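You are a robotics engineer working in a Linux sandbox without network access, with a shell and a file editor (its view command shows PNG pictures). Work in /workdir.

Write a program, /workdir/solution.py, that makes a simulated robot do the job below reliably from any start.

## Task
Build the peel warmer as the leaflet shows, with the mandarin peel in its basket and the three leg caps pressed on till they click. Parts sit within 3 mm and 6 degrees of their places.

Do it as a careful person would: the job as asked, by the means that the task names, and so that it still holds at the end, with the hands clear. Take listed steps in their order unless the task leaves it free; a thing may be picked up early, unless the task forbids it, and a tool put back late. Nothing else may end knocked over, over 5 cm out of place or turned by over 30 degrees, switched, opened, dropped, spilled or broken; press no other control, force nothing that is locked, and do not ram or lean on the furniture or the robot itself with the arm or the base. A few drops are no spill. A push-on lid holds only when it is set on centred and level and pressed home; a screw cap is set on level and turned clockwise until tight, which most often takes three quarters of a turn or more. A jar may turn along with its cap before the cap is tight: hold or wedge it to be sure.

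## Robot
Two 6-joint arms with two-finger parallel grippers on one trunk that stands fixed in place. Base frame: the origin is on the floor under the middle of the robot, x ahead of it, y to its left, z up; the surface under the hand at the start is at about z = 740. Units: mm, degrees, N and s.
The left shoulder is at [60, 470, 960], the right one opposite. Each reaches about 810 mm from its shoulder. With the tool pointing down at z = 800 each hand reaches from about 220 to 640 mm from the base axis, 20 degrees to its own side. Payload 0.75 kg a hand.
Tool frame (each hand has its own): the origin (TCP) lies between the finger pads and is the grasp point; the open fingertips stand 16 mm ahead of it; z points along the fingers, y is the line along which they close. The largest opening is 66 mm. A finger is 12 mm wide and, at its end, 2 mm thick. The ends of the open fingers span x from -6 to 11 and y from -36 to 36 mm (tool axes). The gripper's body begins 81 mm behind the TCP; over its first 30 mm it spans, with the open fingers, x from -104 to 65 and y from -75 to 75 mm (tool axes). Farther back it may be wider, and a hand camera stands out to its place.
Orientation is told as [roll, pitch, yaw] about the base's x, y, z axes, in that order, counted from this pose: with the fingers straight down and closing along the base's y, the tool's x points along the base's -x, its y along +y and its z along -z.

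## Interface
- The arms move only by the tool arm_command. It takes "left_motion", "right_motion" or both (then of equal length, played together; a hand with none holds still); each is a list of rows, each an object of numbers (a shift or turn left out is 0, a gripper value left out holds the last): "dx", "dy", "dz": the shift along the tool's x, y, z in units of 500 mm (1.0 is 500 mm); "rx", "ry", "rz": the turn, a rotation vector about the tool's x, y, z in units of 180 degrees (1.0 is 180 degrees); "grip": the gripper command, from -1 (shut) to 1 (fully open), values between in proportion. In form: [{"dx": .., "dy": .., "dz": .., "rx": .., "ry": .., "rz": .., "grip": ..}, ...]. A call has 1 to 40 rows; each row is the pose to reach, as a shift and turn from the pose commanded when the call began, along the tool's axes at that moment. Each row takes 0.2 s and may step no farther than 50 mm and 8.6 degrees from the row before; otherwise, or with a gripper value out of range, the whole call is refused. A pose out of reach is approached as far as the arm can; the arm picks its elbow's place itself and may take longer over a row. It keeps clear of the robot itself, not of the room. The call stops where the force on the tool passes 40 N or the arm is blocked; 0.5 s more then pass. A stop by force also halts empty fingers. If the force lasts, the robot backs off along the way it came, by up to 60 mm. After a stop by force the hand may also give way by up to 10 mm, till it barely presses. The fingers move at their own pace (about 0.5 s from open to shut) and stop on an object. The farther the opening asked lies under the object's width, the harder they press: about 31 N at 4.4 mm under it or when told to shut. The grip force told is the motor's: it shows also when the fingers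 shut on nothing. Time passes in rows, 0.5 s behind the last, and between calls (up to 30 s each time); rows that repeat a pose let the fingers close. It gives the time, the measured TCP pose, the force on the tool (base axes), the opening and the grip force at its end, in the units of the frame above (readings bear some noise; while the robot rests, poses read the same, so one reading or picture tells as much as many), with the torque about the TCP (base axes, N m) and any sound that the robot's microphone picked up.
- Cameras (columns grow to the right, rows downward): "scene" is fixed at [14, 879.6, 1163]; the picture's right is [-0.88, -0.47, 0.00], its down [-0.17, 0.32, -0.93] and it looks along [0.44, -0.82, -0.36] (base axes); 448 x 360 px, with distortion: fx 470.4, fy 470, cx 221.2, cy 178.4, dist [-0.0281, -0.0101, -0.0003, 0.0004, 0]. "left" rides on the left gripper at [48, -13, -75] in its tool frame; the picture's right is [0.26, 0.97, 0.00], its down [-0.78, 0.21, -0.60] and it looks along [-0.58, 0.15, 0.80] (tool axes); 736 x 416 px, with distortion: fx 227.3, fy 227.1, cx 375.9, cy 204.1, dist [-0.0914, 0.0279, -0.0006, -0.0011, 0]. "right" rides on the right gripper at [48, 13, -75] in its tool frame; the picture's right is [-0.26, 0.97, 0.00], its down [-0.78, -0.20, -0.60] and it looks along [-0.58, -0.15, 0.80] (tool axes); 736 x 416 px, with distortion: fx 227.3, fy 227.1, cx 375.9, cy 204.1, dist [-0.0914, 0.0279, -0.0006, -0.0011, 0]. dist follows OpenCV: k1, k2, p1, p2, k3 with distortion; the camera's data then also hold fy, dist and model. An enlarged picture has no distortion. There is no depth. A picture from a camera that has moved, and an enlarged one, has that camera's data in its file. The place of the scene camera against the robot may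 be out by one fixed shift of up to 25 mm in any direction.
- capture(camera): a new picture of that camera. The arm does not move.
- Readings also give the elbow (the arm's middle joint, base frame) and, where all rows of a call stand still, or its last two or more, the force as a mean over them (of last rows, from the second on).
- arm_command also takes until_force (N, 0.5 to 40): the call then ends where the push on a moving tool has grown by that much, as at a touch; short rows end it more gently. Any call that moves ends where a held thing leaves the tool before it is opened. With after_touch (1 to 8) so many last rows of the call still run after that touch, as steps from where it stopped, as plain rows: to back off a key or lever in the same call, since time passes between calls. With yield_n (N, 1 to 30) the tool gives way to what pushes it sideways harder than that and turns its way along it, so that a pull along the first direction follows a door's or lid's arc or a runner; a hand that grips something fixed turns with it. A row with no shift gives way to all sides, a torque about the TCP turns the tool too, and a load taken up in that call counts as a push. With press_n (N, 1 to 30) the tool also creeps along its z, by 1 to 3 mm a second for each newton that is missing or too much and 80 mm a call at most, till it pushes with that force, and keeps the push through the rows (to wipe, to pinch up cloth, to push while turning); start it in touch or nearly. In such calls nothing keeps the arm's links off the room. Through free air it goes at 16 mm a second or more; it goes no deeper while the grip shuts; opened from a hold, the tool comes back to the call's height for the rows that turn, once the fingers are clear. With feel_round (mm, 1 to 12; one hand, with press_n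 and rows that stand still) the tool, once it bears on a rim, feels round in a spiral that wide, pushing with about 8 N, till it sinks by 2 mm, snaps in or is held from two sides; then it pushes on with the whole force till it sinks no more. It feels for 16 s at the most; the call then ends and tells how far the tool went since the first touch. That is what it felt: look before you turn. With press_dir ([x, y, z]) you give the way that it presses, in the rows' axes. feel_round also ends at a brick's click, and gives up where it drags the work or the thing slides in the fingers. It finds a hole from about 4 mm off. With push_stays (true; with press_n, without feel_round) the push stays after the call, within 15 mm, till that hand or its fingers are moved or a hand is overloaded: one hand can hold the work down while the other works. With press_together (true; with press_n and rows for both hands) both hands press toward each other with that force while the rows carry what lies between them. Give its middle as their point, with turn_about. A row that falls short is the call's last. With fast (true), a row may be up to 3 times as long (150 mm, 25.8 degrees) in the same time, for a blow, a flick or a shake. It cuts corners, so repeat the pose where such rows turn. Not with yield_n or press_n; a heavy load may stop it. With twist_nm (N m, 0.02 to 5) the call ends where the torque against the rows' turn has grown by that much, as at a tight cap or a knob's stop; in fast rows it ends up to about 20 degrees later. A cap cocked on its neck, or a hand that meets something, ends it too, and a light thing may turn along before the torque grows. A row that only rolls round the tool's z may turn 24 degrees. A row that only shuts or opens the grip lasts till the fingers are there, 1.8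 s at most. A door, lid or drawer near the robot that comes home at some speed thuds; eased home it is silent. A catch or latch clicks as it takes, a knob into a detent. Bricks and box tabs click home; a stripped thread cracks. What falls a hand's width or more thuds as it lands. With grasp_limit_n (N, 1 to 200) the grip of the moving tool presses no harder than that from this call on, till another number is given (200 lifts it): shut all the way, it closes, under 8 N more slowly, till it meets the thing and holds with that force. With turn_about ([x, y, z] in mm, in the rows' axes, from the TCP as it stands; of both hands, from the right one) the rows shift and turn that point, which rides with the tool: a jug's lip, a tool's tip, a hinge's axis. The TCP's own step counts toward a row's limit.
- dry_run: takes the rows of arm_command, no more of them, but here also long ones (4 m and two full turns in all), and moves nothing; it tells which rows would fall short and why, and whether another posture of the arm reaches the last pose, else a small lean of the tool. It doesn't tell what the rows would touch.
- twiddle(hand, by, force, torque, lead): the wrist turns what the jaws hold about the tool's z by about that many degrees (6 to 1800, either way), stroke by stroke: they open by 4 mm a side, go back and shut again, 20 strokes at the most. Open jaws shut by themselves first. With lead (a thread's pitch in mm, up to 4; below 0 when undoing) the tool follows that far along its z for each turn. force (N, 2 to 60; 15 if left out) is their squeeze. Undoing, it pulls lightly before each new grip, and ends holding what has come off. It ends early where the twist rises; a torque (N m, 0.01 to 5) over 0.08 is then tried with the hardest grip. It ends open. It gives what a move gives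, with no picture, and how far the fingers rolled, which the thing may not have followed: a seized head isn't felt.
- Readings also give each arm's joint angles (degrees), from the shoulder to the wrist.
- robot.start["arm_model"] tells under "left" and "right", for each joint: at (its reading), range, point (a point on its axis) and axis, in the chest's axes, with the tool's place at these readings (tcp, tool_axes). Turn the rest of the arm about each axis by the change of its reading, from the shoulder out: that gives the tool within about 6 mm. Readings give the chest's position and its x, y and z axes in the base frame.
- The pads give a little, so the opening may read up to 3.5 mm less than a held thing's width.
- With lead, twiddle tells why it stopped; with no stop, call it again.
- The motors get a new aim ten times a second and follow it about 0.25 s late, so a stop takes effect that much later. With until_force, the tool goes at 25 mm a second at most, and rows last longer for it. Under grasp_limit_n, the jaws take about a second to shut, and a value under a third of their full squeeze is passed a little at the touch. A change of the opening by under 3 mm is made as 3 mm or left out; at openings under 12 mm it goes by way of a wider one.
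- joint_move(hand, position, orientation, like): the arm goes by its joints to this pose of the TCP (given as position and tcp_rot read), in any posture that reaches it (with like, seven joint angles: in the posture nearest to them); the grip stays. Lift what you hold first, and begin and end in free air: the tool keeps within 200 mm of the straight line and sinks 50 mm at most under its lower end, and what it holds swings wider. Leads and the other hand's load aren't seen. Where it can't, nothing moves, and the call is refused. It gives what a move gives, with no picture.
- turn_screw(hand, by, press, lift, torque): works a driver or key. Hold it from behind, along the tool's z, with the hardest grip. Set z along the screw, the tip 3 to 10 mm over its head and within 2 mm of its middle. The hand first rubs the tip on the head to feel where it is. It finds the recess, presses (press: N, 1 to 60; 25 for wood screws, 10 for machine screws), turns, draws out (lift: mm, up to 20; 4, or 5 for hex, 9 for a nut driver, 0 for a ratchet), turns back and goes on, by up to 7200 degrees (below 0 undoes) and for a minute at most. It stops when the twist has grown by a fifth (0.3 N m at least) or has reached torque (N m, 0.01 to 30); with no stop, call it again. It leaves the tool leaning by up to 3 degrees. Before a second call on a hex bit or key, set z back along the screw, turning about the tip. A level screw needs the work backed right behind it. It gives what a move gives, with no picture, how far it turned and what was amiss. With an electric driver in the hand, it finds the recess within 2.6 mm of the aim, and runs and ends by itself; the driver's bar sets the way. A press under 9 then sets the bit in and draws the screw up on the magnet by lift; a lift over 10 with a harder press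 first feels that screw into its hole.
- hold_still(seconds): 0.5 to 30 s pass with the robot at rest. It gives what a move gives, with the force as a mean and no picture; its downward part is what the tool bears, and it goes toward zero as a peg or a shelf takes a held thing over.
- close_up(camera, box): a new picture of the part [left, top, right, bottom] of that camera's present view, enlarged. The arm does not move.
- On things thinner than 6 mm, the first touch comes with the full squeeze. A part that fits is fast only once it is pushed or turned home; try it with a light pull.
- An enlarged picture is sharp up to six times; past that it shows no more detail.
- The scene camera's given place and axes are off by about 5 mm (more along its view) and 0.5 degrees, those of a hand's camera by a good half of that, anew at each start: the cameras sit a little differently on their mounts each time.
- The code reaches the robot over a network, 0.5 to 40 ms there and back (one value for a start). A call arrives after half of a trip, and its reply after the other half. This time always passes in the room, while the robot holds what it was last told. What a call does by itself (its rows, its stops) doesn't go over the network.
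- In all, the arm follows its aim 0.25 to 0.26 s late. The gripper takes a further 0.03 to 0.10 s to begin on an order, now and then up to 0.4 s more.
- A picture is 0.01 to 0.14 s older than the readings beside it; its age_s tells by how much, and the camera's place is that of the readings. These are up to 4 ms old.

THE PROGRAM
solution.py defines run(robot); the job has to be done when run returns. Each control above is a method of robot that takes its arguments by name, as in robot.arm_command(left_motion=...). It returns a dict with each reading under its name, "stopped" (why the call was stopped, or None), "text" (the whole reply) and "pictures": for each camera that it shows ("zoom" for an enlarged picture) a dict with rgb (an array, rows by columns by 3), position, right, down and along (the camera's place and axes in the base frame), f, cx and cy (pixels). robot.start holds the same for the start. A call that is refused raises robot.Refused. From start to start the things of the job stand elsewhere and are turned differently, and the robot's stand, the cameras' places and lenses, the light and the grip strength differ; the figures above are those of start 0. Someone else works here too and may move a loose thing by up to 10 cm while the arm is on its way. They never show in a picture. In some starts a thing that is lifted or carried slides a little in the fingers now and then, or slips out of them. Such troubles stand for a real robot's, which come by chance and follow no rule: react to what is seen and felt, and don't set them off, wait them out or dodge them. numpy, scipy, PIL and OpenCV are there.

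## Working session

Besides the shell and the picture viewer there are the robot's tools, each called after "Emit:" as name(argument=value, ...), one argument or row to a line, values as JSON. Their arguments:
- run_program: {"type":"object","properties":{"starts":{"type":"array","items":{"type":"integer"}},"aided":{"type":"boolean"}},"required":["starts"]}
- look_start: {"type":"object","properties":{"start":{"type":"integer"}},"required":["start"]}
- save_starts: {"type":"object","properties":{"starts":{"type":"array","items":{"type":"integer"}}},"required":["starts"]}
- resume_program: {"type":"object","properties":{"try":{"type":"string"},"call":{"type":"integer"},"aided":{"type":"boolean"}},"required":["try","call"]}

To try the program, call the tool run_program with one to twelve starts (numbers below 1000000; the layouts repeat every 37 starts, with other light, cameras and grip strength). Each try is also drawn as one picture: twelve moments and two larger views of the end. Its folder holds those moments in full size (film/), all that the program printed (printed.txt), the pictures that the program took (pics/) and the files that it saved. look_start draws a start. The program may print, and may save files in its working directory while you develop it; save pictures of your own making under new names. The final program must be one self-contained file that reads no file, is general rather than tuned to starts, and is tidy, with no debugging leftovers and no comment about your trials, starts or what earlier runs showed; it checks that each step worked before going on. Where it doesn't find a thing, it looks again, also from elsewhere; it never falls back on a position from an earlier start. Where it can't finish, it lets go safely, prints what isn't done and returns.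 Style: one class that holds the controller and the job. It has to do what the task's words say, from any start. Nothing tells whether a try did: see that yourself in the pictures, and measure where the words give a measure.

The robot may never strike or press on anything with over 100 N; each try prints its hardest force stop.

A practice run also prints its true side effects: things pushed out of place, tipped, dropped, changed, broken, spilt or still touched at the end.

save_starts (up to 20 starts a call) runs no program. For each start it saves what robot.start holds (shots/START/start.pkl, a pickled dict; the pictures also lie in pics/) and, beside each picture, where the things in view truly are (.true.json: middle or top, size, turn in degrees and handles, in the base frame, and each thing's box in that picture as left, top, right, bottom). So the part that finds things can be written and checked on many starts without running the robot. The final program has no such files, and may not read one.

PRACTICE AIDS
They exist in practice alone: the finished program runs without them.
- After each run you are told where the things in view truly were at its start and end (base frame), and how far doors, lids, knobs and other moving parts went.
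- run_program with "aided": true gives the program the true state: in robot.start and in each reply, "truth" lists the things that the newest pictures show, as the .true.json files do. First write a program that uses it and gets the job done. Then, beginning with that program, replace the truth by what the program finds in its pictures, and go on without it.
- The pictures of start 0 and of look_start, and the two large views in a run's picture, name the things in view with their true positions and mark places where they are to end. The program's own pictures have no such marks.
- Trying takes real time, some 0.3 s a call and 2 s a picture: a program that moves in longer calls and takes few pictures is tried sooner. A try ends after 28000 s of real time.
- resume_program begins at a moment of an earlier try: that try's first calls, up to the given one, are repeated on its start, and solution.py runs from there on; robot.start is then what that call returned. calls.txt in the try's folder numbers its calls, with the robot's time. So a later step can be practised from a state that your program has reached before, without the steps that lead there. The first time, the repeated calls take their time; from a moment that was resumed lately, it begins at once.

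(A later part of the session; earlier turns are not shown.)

View /workdir/scratch/o.png

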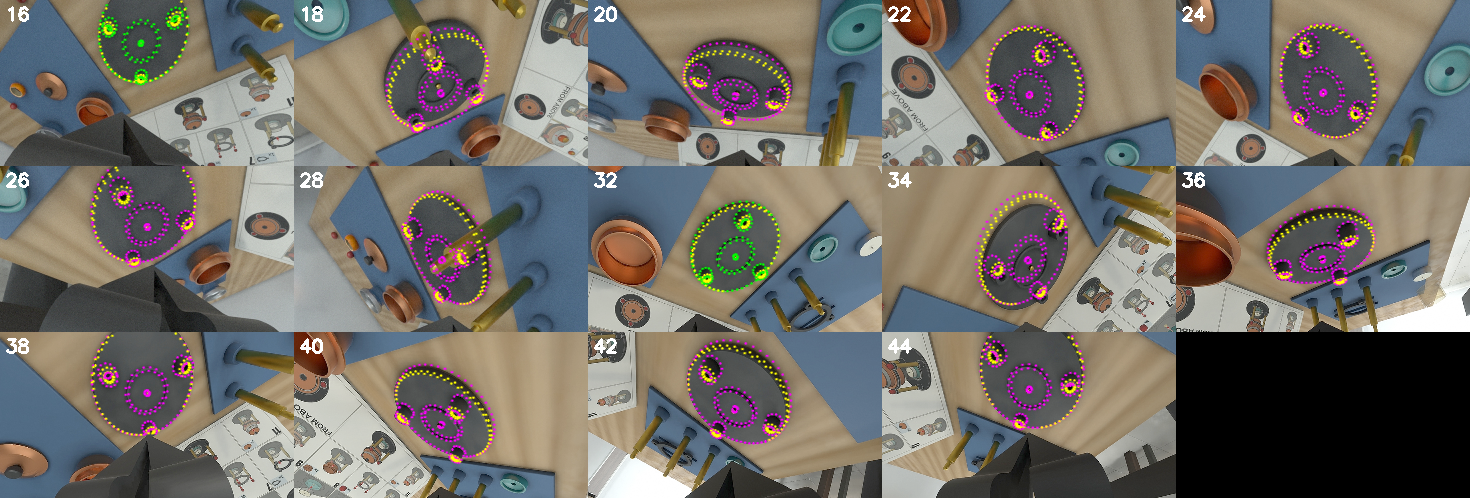

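```bash
cd /workdir; ls; wc -l src/*.py; cat tools/mk.sh; cat tools/hooks.py; cat tools/lg.py; cat scratch/x7.py
```

```text
pics
runs
scratch
shots
solution.py
src
start0
tools
   83 src/a_geom.py
  290 src/b_vis.py
   53 src/c_shapes.py
  152 src/c_tint.py
   76 src/d_grip.py
  144 src/d_kin.py
  148 src/e_ctl.py
  326 src/f_look.py
  117 src/f_plan.py
  363 src/g_act.py
 1752 total
#!/bin/bash
# mk.sh extra.py : development build
cd /workdir; cat src/[a-y]_*.py tools/hooks.py "$@" > solution.py


import pickle, time, io
class Spy:
    """development only: logs every call"""
    def __init__(s,robot): s._r=robot; s.log=[]; s.start=robot.start; s.Refused=robot.Refused; s.tag=''; s.job=None; s.stack=[]
    def __getattr__(s,n):
        f=getattr(s._r,n)
        def g(**k):
            r=f(**k)
            d={a:b for a,b in r.items() if a not in('text','pictures') and not a.startswith('chest')}
            d['pictures']={c:{a:(cv2.imencode('.jpg',b[...,::-1],[1,96,cv2.IMWRITE_JPEG_SAMPLING_FACTOR,cv2.IMWRITE_JPEG_SAMPLING_FACTOR_444])[1] if a=='rgb' else b) for a,b in p.items()} for c,p in r.get('pictures',{}).items()}
            d.update(call=n,args={a:b for a,b in k.items() if 'motion' not in a},tag=s.tag,stack=s.stack,text=None); s.log.append(d); s.last=r
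            return r
        return g
    def note(s,**k): s.log[-1].update(k)
    def save(s): pickle.dump(s.log,open('log.pkl','wb'))

def spy(robot):
    r=Spy(robot); SPY.append(r); j=PeelWarmerJob(r); photo,send=j.photo,j.send
    def ph(arm,*a,**k):
        v=photo(arm,*a,**k); r.note(h=arm.hand,cam=v.frame.copy(),tool=tool_at(arm,v.q),q=v.q,op=arm.width,table=j.table,
            asm=[(t.kind,t.home) for t in j.parts if t.home is not None],things=[(t.kind,None if t.frame is None else t.frame.copy()) for t in j.things],held=arm.held and (arm.held.kind,arm.held.grip.copy())); return v
    def se(arm,*a,**k):
        q0=arm.q; aim0=arm.aim; o=send(arm,*a,**k); r.note(h=arm.hand,aim=arm.aim,aims=[aim0]+list(a[0]),sendargs=(a[1:],k),q=arm.q,q0=q0,tool=tool_at(arm,arm.q),way=arm.way.copy()); return o
    j.photo,j.send=ph,se
    def wrap(name,note):
        f=getattr(j,name)
        def g(*a,**k):
            n=len(r.log); old=r.stack; r.stack=old+[name]
            try: o=f(*a,**k)
            finally: r.stack=old
            note(o,*a,**k); return o
        setattr(j,name,g)
    def tr(o,arm,thing,*a,**k): r.note(track=(thing.kind,o,thing.frame.copy(),None if thing.grip is None else thing.grip.copy(),LAST[0].found,LAST[0].count,thing is arm.held))
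    def st(o,arm,tool,point=PAD*EZ,slack=1,push=0): r.note(steer=(o,apply(tool,point),push))
    wrap('track',tr); wrap('steer',st)
    for n in('inspect','pick','put_on','lower','press','let_go','settle','recover','survey','find','centre','travel','slide','grip_at','put_down','press_cap','peel_is_in','find_base_again'): wrap(n,lambda *a,**k:0)
    m=j.mount
    def mo(thing): r.tag=thing.kind+(str(SOCKETS.index(thing.place)) if thing.place in SOCKETS else ''); return m(thing)
    gc=j.get_clear
    def snap():
        keep=('arms','table','ground','relief','span','leaflet','parts','base','stands')
        n=sum('snap' in d for d in r.log)
        if n<8: r.note(snap=pickle.dumps({k:getattr(j,k) for k in keep}))
        return gc()
    j.get_clear=snap
    j.mount=mo
    return r,j
_rec=recognise
def recognise(view,kind,middle,*a,**k):
    f=_rec(view,kind,middle,*a,**k); SPY[0].note(rec=(kind,middle,f and (f.frame,f.found,f.count))); return f
SPY=[]

_ref=refine; LAST=[None]
def refine(*a,**k):
    LAST[0]=_ref(*a,**k); return LAST[0]
exec(open('/workdir/tools/dev.py').read())
def L(run): return pickle.load(open(glob.glob(f'/workdir/runs/{run}/log.pkl')[0],'rb'))
def f1(a): return '['+' '.join(f'{x:.1f}' for x in np.ravel(a))+']'
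def show(log,tag=None,lo=0,hi=10**9,only=None):
    for i,d in enumerate(log):
        if not lo<=i<=hi or (tag and not d['tag'].startswith(tag)): continue
        st='/'.join(d['stack'][-3:])
        if only and only not in '/'.join(d['stack']): continue
        s=f"{i} {d.get('time',0):.0f} {d['call'][:5]} {st}"
        h=d.get('h')
        if 'steer' in d: s+=f" miss{f1(d['steer'][0])} tz{d['steer'][1][2]:.1f} F{f1(d[h+'_ft_force'])}"+(f" push{d['steer'][2]}" if d['steer'][2] else '')
        elif 'track' in d:
            k,ok,fr,gr,fo,co,he=d['track']; s+=f" {k} {ok} {f1(fr[:3,3])} ax{f1(np.degrees(fr[:2,2]))} f{fo:.2f} n{co:.0f}"+(f" grip{f1(gr[:3,3])} gax{f1(np.degrees(gr[:3,2]))}" if he else '')
        elif 'rec' in d:
            k,m,r=d['rec']; s+=f" rec {k} "+(f"{f1(r[0][:3,3])} tilt{tilt_of(r[0]):.0f} f{r[1]:.2f}" if r else 'None')
        elif 'aim' in d: s+=f" at{f1(apply(d['tool'],PAD*EZ))} w{d[h+'_gripper_width']:.1f} F{f1(d[h+'_ft_force'])}"
        if d.get('stopped'): s+=' STOP '+d['stopped'][:60]
        if d.get('heard'): s+=' HEARD '+str(d['heard'])
        if d.get('say'): s+=' SAY '+str(d['say'])
        print(s)
def over(d,scale=1,all=False,gam=.7):
    v=vw(d); v.rgb=(255*(v.rgb/255)**gam).astype(np.uint8)
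    if 'op' in d: v.fingers=finger_hulls(d['tool'],d['op'])
    items=[]
    if 'track' in d: items.append((compound([(SHAPES[k],h) for k,h in d['asm']]) if d['track'][0]=='base' and 'asm' in d else SHAPES[d['track'][0]],d['track'][2]))
    if 'rec' in d and d['rec'][2]: items.append((SHAPES[d['rec'][0]],d['rec'][2][0]))
    if all or not items: items+=[(SHAPES[k],T,(255,0,255)) for k,T in d['things'] if T is not None]
    return draw(v,items,scale)
def pics(log,idx,out='scratch/o.png',cols=2,scale=1,all=False,gam=.7):
    ims=[]
    for i in idx:
        im=over(log[i],scale,all,gam); cv2.putText(im,str(i),(5,20),0,.6,(255,255,255),2); ims.append(im)
    mont(ims,'/workdir/'+out,cols)
def joints(log,idx):
    for i in idx:
        d=log[i]
        if 'aims' not in d: continue
        D=np.degrees; a0=d['aims'][0]; g=lambda a:' '.join(f'{x:5.2f}' for x in D(a)[1:5])
        print(i,'da',g(d['aim']-a0),'|dq',g(d['q']-d['q0']),'|e',g(d['aim']-d['q']), f1(d['steer'][0]) if 'steer' in d else '')

def job(log,i=-1):
    ns={}; exec(''.join(open(f).read() for f in sorted(glob.glob('/workdir/src/[a-y]_*.py'))),globals())
    d=[d for d in log if 'snap' in d][i]; j=object.__new__(PeelWarmerJob); j.__dict__.update(pickle.loads(d['snap'])); return j
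def run(robot):
    r,j=spy(robot)
    try: j.build()
    except RuntimeError as e: print('FAILED',e)
    finally: r.save(); print('cpu',round(time.process_time()))
```

```bash
cd /workdir; cat src/g_act.py
```

```text
    # ---- Plans

    def carrier(self, thing):
        """The part that a part goes onto."""
        return next(other for other in self.parts if other.kind == thing.mate)

    def seat(self, thing):
        """Where a part is to end, on its carrier as that was last seen."""
        carrier = self.carrier(thing)
        return pose(apply(carrier.frame, [*thing.place, thing.seat - carrier.seat]), about_z(heading(self.base.frame)))

    def is_seated(self, thing, aside=2.8, above=2.5, tilt=4):
        miss = middle_of(thing) - apply(self.seat(thing), EZ * thing.solid.height / 2)
        return np.hypot(*miss[:2]) < aside and abs(miss[2]) < above and tilt_of(thing.frame) < tilt

    def picks(self, arm, thing):
        """The ways to take hold of a part where it lies, easiest first."""
        tilt, options = tilt_of(thing.frame), []
        if tilt > 5 and thing.kind != "ring":
            level = np.cross(EZ, thing.frame[:3, 2]) @ thing.frame[:3, :3]
            thing.frame = thing.frame @ pose(rotation=about_z(np.degrees(np.arctan2(-level[0], level[1]))))
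        leans = (-20, -10, 0, 10, 20, 30, 40, 45, 50, 55, 60) if tilt < 45 else range(-175, 176, 5)
        azimuths = (0, 180) if 45 < tilt < 135 else range(0, 360, 15)
        for lean, side, azimuth in product(leans, (1, -1) if thing.hold[0] else (0,), azimuths):
            hold = grasp(thing.kind, lean, side, azimuth, lying=tilt > 45)
            tool = thing.frame @ hold
            if tool[2, 2] < -0.48 and not (thing.kind == "ring" and abs((azimuth + 90 * side) % 120 - 60) > 20):
                cost = self.effort(arm, tool, thing.width + 2 * thing.gap, rise=30)
                if cost < np.inf:
                    options.append(Record(hold=hold, lean=lean, side=side, azimuth=azimuth, cost=cost))
        return sorted(options, key=lambda option: option.cost)

    def placing(self, arm, thing, grip, leeway=0.0):
        """The easiest way to seat a part with some grip: its cost, and where the part is let go, from its seat."""
        seat, best = self.seat(thing), (np.inf, None)
        for drop in range(0, 46, 5) if thing.kind == "peel" else (0,):
            for spin in range(0, 360, 120 if thing.kind == "ring" else 12):
                end = pose(drop * EZ, about_z(spin))
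                tool = seat @ end @ inverse(grip)
                cost = self.effort(arm, tool, thing.width + 7, thing.entry + 30, [thing], leeway) + drop / 2
                best = min(best, (cost, end), key=lambda option: option[0])
        return best

    def plan(self, arm, thing):
        """The easiest hold that serves both to pick a part up and to seat it: its cost, and the hold."""
        placings, best = {}, (np.inf, None)
        for option in self.picks(arm, thing):
            if option.cost >= best[0]:
                break
            key = (option.lean, option.side, option.azimuth % 120 if thing.kind == "ring" else 0)
            if key not in placings:
                usable = -20 <= option.lean <= (70 if thing.kind == "leg" else 60)
                placings[key] = self.placing(arm, thing, inverse(option.hold))[0] if usable else np.inf
            cost = option.cost + placings[key] + ((option.lean - 22) / 20) ** 2
            best = min(best, (cost, option.hold), key=lambda option: option[0])
        return best

    def free_spots(self, arm, thing):
        """A few places on flat, free ground near a part, within an arm's reach. For an upright part they suit the
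        arm that is nearer to its seat."""
        taker = self.arm_for(self.seat(thing)[:3, 3]) if tilt_of(thing.origin) < 45 else arm
        own, other, moved = (np.linalg.norm((GRID - point)[..., :2], axis=2)
                             for point in (arm.shoulder, taker.shoulder, thing.origin[:3, 3]))
        room = np.max([distance_transform_edt(self.ground == level) for level in (0, BOARD)], axis=0) * CELL
        for near in self.others(thing):
            room = np.minimum(room, np.linalg.norm((GRID - middle_of(near))[..., :2], axis=2) - near.solid.radius - 12)
        size = max(thing.solid.radius, thing.solid.height / 2)
        cost = np.abs(other - 410) + 3 * np.maximum(own - 600, 0) + 0.3 * moved + 3 * np.maximum(size + 40 - room, 0)
        cost[room < size + 6] = np.inf
        spots = []
        while len(spots) < 4 and cost.min() < np.inf:
            cell = np.unravel_index(cost.argmin(), cost.shape)
            spots.append(GRID[cell] + (self.table + self.ground[cell]) * EZ)
            cost[np.linalg.norm(GRID - GRID[cell], axis=2) < 60] = np.inf
        return spots

    def resting(self, arm, thing, grip, spots, leeway=0.0):
        """The easiest way to put a part down with some grip, upright if that can be, or else lying crosswise to the
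        arm, so that it can be stood up next: its cost and the part's pose."""
        across, best = unit(grip[1, :3] * [1, 1, 0]), (np.inf, None)
        tips = (90, -90) if thing.kind == "leg" else (0, 90, -90) if thing.kind in ROLLERS else (0,)
        for tip, spin in product(tips, range(0, 360, 20)):
            rotation = about_z(spin) @ turn(across * np.radians(tip))
            body = (thing.solid.hull - EZ * thing.solid.height / 2) @ rotation.T
            for rank, spot in enumerate(spots):
                frame = pose(spot - EZ * body[:, 2].min() - rotation[:, 2] * thing.solid.height / 2, rotation)
                tool = frame @ inverse(grip)
                if tool[2, 2] < -0.55:
                    cost = self.effort(arm, tool, thing.width + 7, 30, [thing], leeway) + 0.3 * rank
                    if tip:
                        cost += 30 + abs(angle(rotation[:, 2], (arm.shoulder - spot) * [1, 1, 0]) - 70) / 5
                    best = min(best, (cost, frame), key=lambda option: option[0])
        return best

    def plan_righting(self, arm, thing):
        """The easiest hold by which a part can be put down in a better way or place: its cost, and the hold."""
        spots, restings, best = self.free_spots(arm, thing), {}, (np.inf, None)
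        for option in self.picks(arm, thing):
            key = (option.lean, option.side)
            if key not in restings:
                restings[key] = self.resting(arm, thing, inverse(option.hold), spots)[0]
            best = min(best, (option.cost + restings[key], option.hold), key=lambda option: option[0])
        return best

    # ---- Handling

    def grip_at(self, arm, thing, hold):
        """Bring the fingers round a thing, measuring it on the way, and shut them."""
        self.set_fingers(arm, thing.width + 2 * thing.gap)
        for back in (60, 25):
            (self.travel if back == 60 else self.slide)(arm, backed(thing.frame @ hold, back), rest=3)
            before = thing.frame
            if not self.track(arm, thing, (3, 1.5)) or np.linalg.norm((thing.frame - before)[:3, 3]) > 15:
                raise RuntimeError("it is not where it was")
        tool = thing.frame @ hold
        for back in (15, 7, 2):
            self.steer(arm, backed(tool, back))
        self.settle(arm, tool, within=(0.9, 0.7))
        self.set_fingers(arm, 0, thing.squeeze)
        if not thing.width - 8 < arm.width < thing.width + 5:
            raise RuntimeError("the fingers did not close on it")

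    def pick(self, arm, thing, hold):
        self.grip_at(arm, thing, hold)
        tool = tool_at(arm, arm.q)
        thing.grip, thing.origin, arm.held = inverse(tool) @ thing.frame, thing.frame, thing
        if thing.kind == "leg":
            for height in (3, 7, 12, 17):
                self.steer(arm, shifted(tool, height * EZ), thing.grip[:3, 3])
        self.slide(arm, shifted(tool, 35 * EZ), rest=3)
        self.check_hold(arm)

    def check_hold(self, arm):
        """Measure how the held part lies in the fingers."""
        thing = arm.held
        if arm.width < thing.width - 8 or not self.track(arm, thing, (2, 4)) and thing.kind != "peel":
            raise RuntimeError("it is not seen in the fingers")

    def lower(self, arm, tool, point, force=8.0):
        """Let a point of a held part down to its place, giving way sideways and pushing lightly where it sticks.
        Tells how far above that place it has come to rest."""
        start = tool_at(arm, arm.q)
        miss, behind, push = apply(start, point) - apply(tool, point), 0.0, 0.0
        tool = shifted(start, -miss)
        while miss[2] > (0.6 if behind < 2 else 1.3):
            stuck = behind > 5
            if stuck and push >= force:
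                break
            step = 0.0 if stuck else np.clip(miss[2], 1.5, 3.0)
            wanted = np.r_[0.4 * miss[:2], miss[2] - step]
            after = wanted + self.steer(arm, shifted(tool, wanted), point, push=1.6 * stuck)
            sunk, miss = miss[2] - after[2], after
            behind, push = max(0.0, behind + step - sunk), max(0.0, push + 1.6 * stuck - sunk / 2)
        return miss[2]

    def centre(self, arm):
        """Shift a nested part through its play toward the base's axis, so that the plays do not add up."""
        self.relax(arm)
        self.check_hold(arm)
        self.sight(arm, arm.held)
        aside = (self.base.frame - arm.held.frame)[:3, 3] * [1, 1, 0]
        self.settle(arm, shifted(tool_at(arm, arm.q), aside), arm.held.grip[:3, 3], (0.9, 2.0))

    def press(self, arm, point):
        """Push straight down, harder and harder, until it clicks."""
        start = tool_at(arm, arm.q)
        for _ in range(12):
            sunk = (apply(tool_at(arm, arm.q), point) - apply(start, point))[2]
            if self.clicked or np.linalg.norm(arm.force) > 33 or sunk < -12:
                break
            self.steer(arm, shifted(start, sunk * EZ), point, push=4.0)

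    def press_cap(self, cap):
        """Press a cap that is on its pin with the tips of the shut fingers."""
        top, options = apply(cap.frame, cap.solid.height * EZ), []
        for arm, turn_by, lean in product(self.arms.values(), range(-60, 61, 20), (0, 10, 20, 30, 40)):
            tip = np.array([min(lean / 4, 4), 0, 16])
            rotation = leaning(bearing(arm, top) + turn_by, lean)
            tool = pose(top - rotation @ tip, rotation)
            options.append((self.effort(arm, tool, 0, 30, [cap]) + lean / 20, arm, tool, tip))
        cost, arm, tool, tip = min(options, key=lambda option: option[0])
        if cost == np.inf:
            raise RuntimeError("there is no way to press it")
        self.set_fingers(arm, 0)
        self.travel(arm, backed(tool, 70))
        if not self.track(arm, cap, (3, 1.5)):
            raise RuntimeError("it is not where it was")
        tool = shifted(tool, apply(cap.frame, cap.solid.height * EZ) - top)
        self.slide(arm, shifted(tool, 10 * EZ))
        self.settle(arm, shifted(tool, 4 * EZ), tip)
        self.clicked = False
        self.lower(arm, shifted(tool, -11 * EZ), tip)
        self.press(arm, tip)
        self.relax(arm)
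        self.slide(arm, backed(shifted(tool, 15 * EZ), 50), rest=3)
        return self.clicked or self.track(arm, cap, (2, 2)) and self.is_seated(cap)

    def let_go(self, arm):
        thing = arm.held
        self.relax(arm)
        arm.held = None
        self.set_fingers(arm, thing.width + 7)
        tool = tool_at(arm, arm.q)
        self.steer(arm, backed(tool, 5))
        self.slide(arm, backed(tool, 60), rest=3)

    def sight(self, arm, thing):
        """Measure the base, and the part that another goes onto. Tells whether either was seen."""
        seen, carrier = self.track(arm, self.base, (3, 0.5)), self.carrier(thing)
        return carrier is not self.base and self.track(arm, carrier, (1.2 if seen else 3, 0.4)) or seen

    def put_on(self, arm, thing):
        """Carry a held part to its seat, line it up by sight and set it in. Where it sticks, lift it and aim anew."""
        def above(height, aside=(0, 0)):
            return shifted(self.seat(thing) @ end, [*aside, max(height - end[2, 3], 0)]) @ inverse(thing.grip)

        for first in (True, False):
            end = self.placing(arm, thing, thing.grip, leeway=2.0)[1]
            if end is None:
                raise RuntimeError("it cannot be seated as it lies in the fingers")
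            self.travel(arm, above(thing.entry + 35))
            self.check_hold(arm)
            if self.sight(arm, thing) or not first:
                break
            self.find_base_again(arm)
        self.slide(arm, above(thing.entry + 16), rest=3)
        for aside in SEARCH_PATTERN:
            for height in (thing.entry + 9, thing.entry + 4):
                self.check_hold(arm)
                self.sight(arm, thing)
                self.settle(arm, above(height, aside), thing.grip[:3, 3], (0.8, 2.0))
            self.settle(arm, above(thing.entry + 1.5, aside), thing.grip[:3, 3], (0.45, 1.5))
            self.clicked = False
            left = self.lower(arm, above(0, aside), thing.grip[:3, 3], 0 if thing.kind == "peel" else 8)
            if left < thing.entered:
                if thing.kind == "cap":
                    self.press(arm, thing.grip[:3, 3])
                if thing.kind in ("pot", "basket", "lid"):
                    self.centre(arm)
                return self.let_go(arm)
            self.relax(arm)
            self.slide(arm, shifted(tool_at(arm, arm.q), (thing.entry + 22 - left) * EZ))
            self.slide(arm, above(thing.entry + 14), rest=3)
        raise RuntimeError("it does not go in")

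    def put_down(self, arm, thing):
        """Put a held part on free ground, or else back where it was."""
        frame = self.resting(arm, thing, thing.grip, self.free_spots(arm, thing), leeway=1.0)[1]
        if frame is None or thing.kind == "leg" and not thing.fallen:
            frame = thing.origin
        tool, point = frame @ inverse(thing.grip), thing.grip[:3, 3]
        self.travel(arm, shifted(tool, 45 * EZ))
        self.slide(arm, shifted(tool, 22 * EZ))
        self.settle(arm, shifted(tool, 19 * EZ), point)
        self.lower(arm, shifted(tool, -1.5 * EZ), point, force=1)
        self.let_go(arm)
        thing.fallen = thing.fallen or tilt_of(frame) > 45

    def recover(self, arm):
        """Get a hand clear after a setback, putting down what it still holds."""
        thing = arm.held
        if thing and (arm.width < thing.width - 8 or arm.slipped or thing.hold[0] and not self.track(arm, thing, (2, 4))):
            self.lose(thing)
            thing.fallen, arm.held = True, None
        if arm.held:
            self.slide(arm, shifted(tool_at(arm, arm.q), 30 * EZ))
            self.take_aim(arm)
            self.track(arm, thing, (2, 4))
            self.put_down(arm, thing)
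        elif not arm.parked:
            self.set_fingers(arm, max(arm.opening, arm.width + 10))
            self.slide(arm, backed(tool_at(arm, arm.q), 40))
            self.take_aim(arm)

    # ---- The job

    def peel_is_in(self, arm):
        """Whether the peel's colour is seen on the floor of the basket."""
        peel = next(thing for thing in self.parts if thing.kind == "peel")
        floor = self.seat(peel)[:3, 3] + 10 * EZ
        self.set_fingers(arm, 0)
        self.go_look(arm, self.viewpoints(arm, floor, (200, 240, 280)), lambda o: o.strain + 30 * o.sight[2])
        view = self.photo(arm, floor, 45)
        places = floor + [(x, y, 0) for x, y in product(range(-24, 25, 3), repeat=2) if np.hypot(x, y) < 25]
        red, _, blue = sample(view.smooth, project(view, places)[0][None])[0].T
        return np.mean(red > 2.2 * blue + 10) > 0.08

    def mount(self, thing):
        """One attempt at a part: seat it, or put it down so that it can be seated. Tells whether it sits."""
        if self.base.last is not None:
            self.find_base_again(self.arm_for(self.base.last))
        arm = self.inspect(thing)
        if self.is_seated(thing, 15, 30, 30):
            self.sight(arm, thing)
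        if thing.kind == "cap" and self.is_seated(thing, 5, 12, 25):
            return self.press_cap(thing)
        if self.is_seated(thing):
            return True
        thing.origin = thing.frame
        for plan in (self.plan, self.plan_righting):
            _, hold, arm = min(((*plan(arm, thing), arm) for arm in self.arms.values()), key=lambda option: option[0])
            if hold is not None:
                break
        else:
            raise RuntimeError("there is no way to take it")
        self.pick(arm, thing, hold)
        if plan == self.plan_righting:
            self.put_down(arm, thing)
            return False
        self.put_on(arm, thing)
        thing.fallen = True
        if thing.kind == "peel":
            return self.peel_is_in(arm)
        if thing.kind == "cap":
            return self.clicked
        self.sight(arm, thing)
        return self.track(arm, thing, (2, 2)) and self.is_seated(thing)

    def next_part(self, kind):
        """A loose part of some kind. Legs and caps go first to the socket that is farthest from their arm."""
        loose = [thing for thing in self.parts if thing.kind == kind and thing.home is None]
        thing = min(loose, key=lambda t: np.inf if t.frame is None else t.frame[0, 3])
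        if kind in ("leg", "cap"):
            shoulder = self.arms["left" if kind == "leg" else "right"].shoulder
            taken = [other.place for other in self.parts if other.kind == kind and other.home is not None]
            thing.place = max(set(SOCKETS) - set(taken),
                              key=lambda place: np.linalg.norm(apply(self.base.frame, [*place, 0]) - shoulder))
        return thing

    def get_clear(self):
        """Free both hands; where a held part cannot be put down, try again, and at last just let it go."""
        for arm in self.arms.values():
            for last in (False, False, True):
                try:
                    if last and arm.held:
                        self.let_go(arm)
                    self.recover(arm)
                    break
                except RuntimeError as setback:
                    print(f"{arm.hand} hand: {setback}")

    def fit_part(self, thing):
        for _ in range(9):
            try:
                if self.mount(thing):
                    thing.home = pose([*thing.place, thing.seat])
                    return self.move_base(self.base.frame)
                print(f"{thing.name}: not seated yet")
            except RuntimeError as setback:
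                print(f"{thing.name}: {setback}")
                self.get_clear()
        raise RuntimeError(f"the {thing.name} could not be fitted")

    def build(self):
        self.get_ready()
        point = self.base.frame[:3, 3] + 50 * EX
        self.look_over(self.arm_for(point), point, (360, 400), slope=0.35)
        self.find(self.parts)
        for kind in [thing.kind for thing in self.parts[1:]]:
            self.fit_part(self.next_part(kind))
        for arm in self.arms.values():
            self.park(arm)
```

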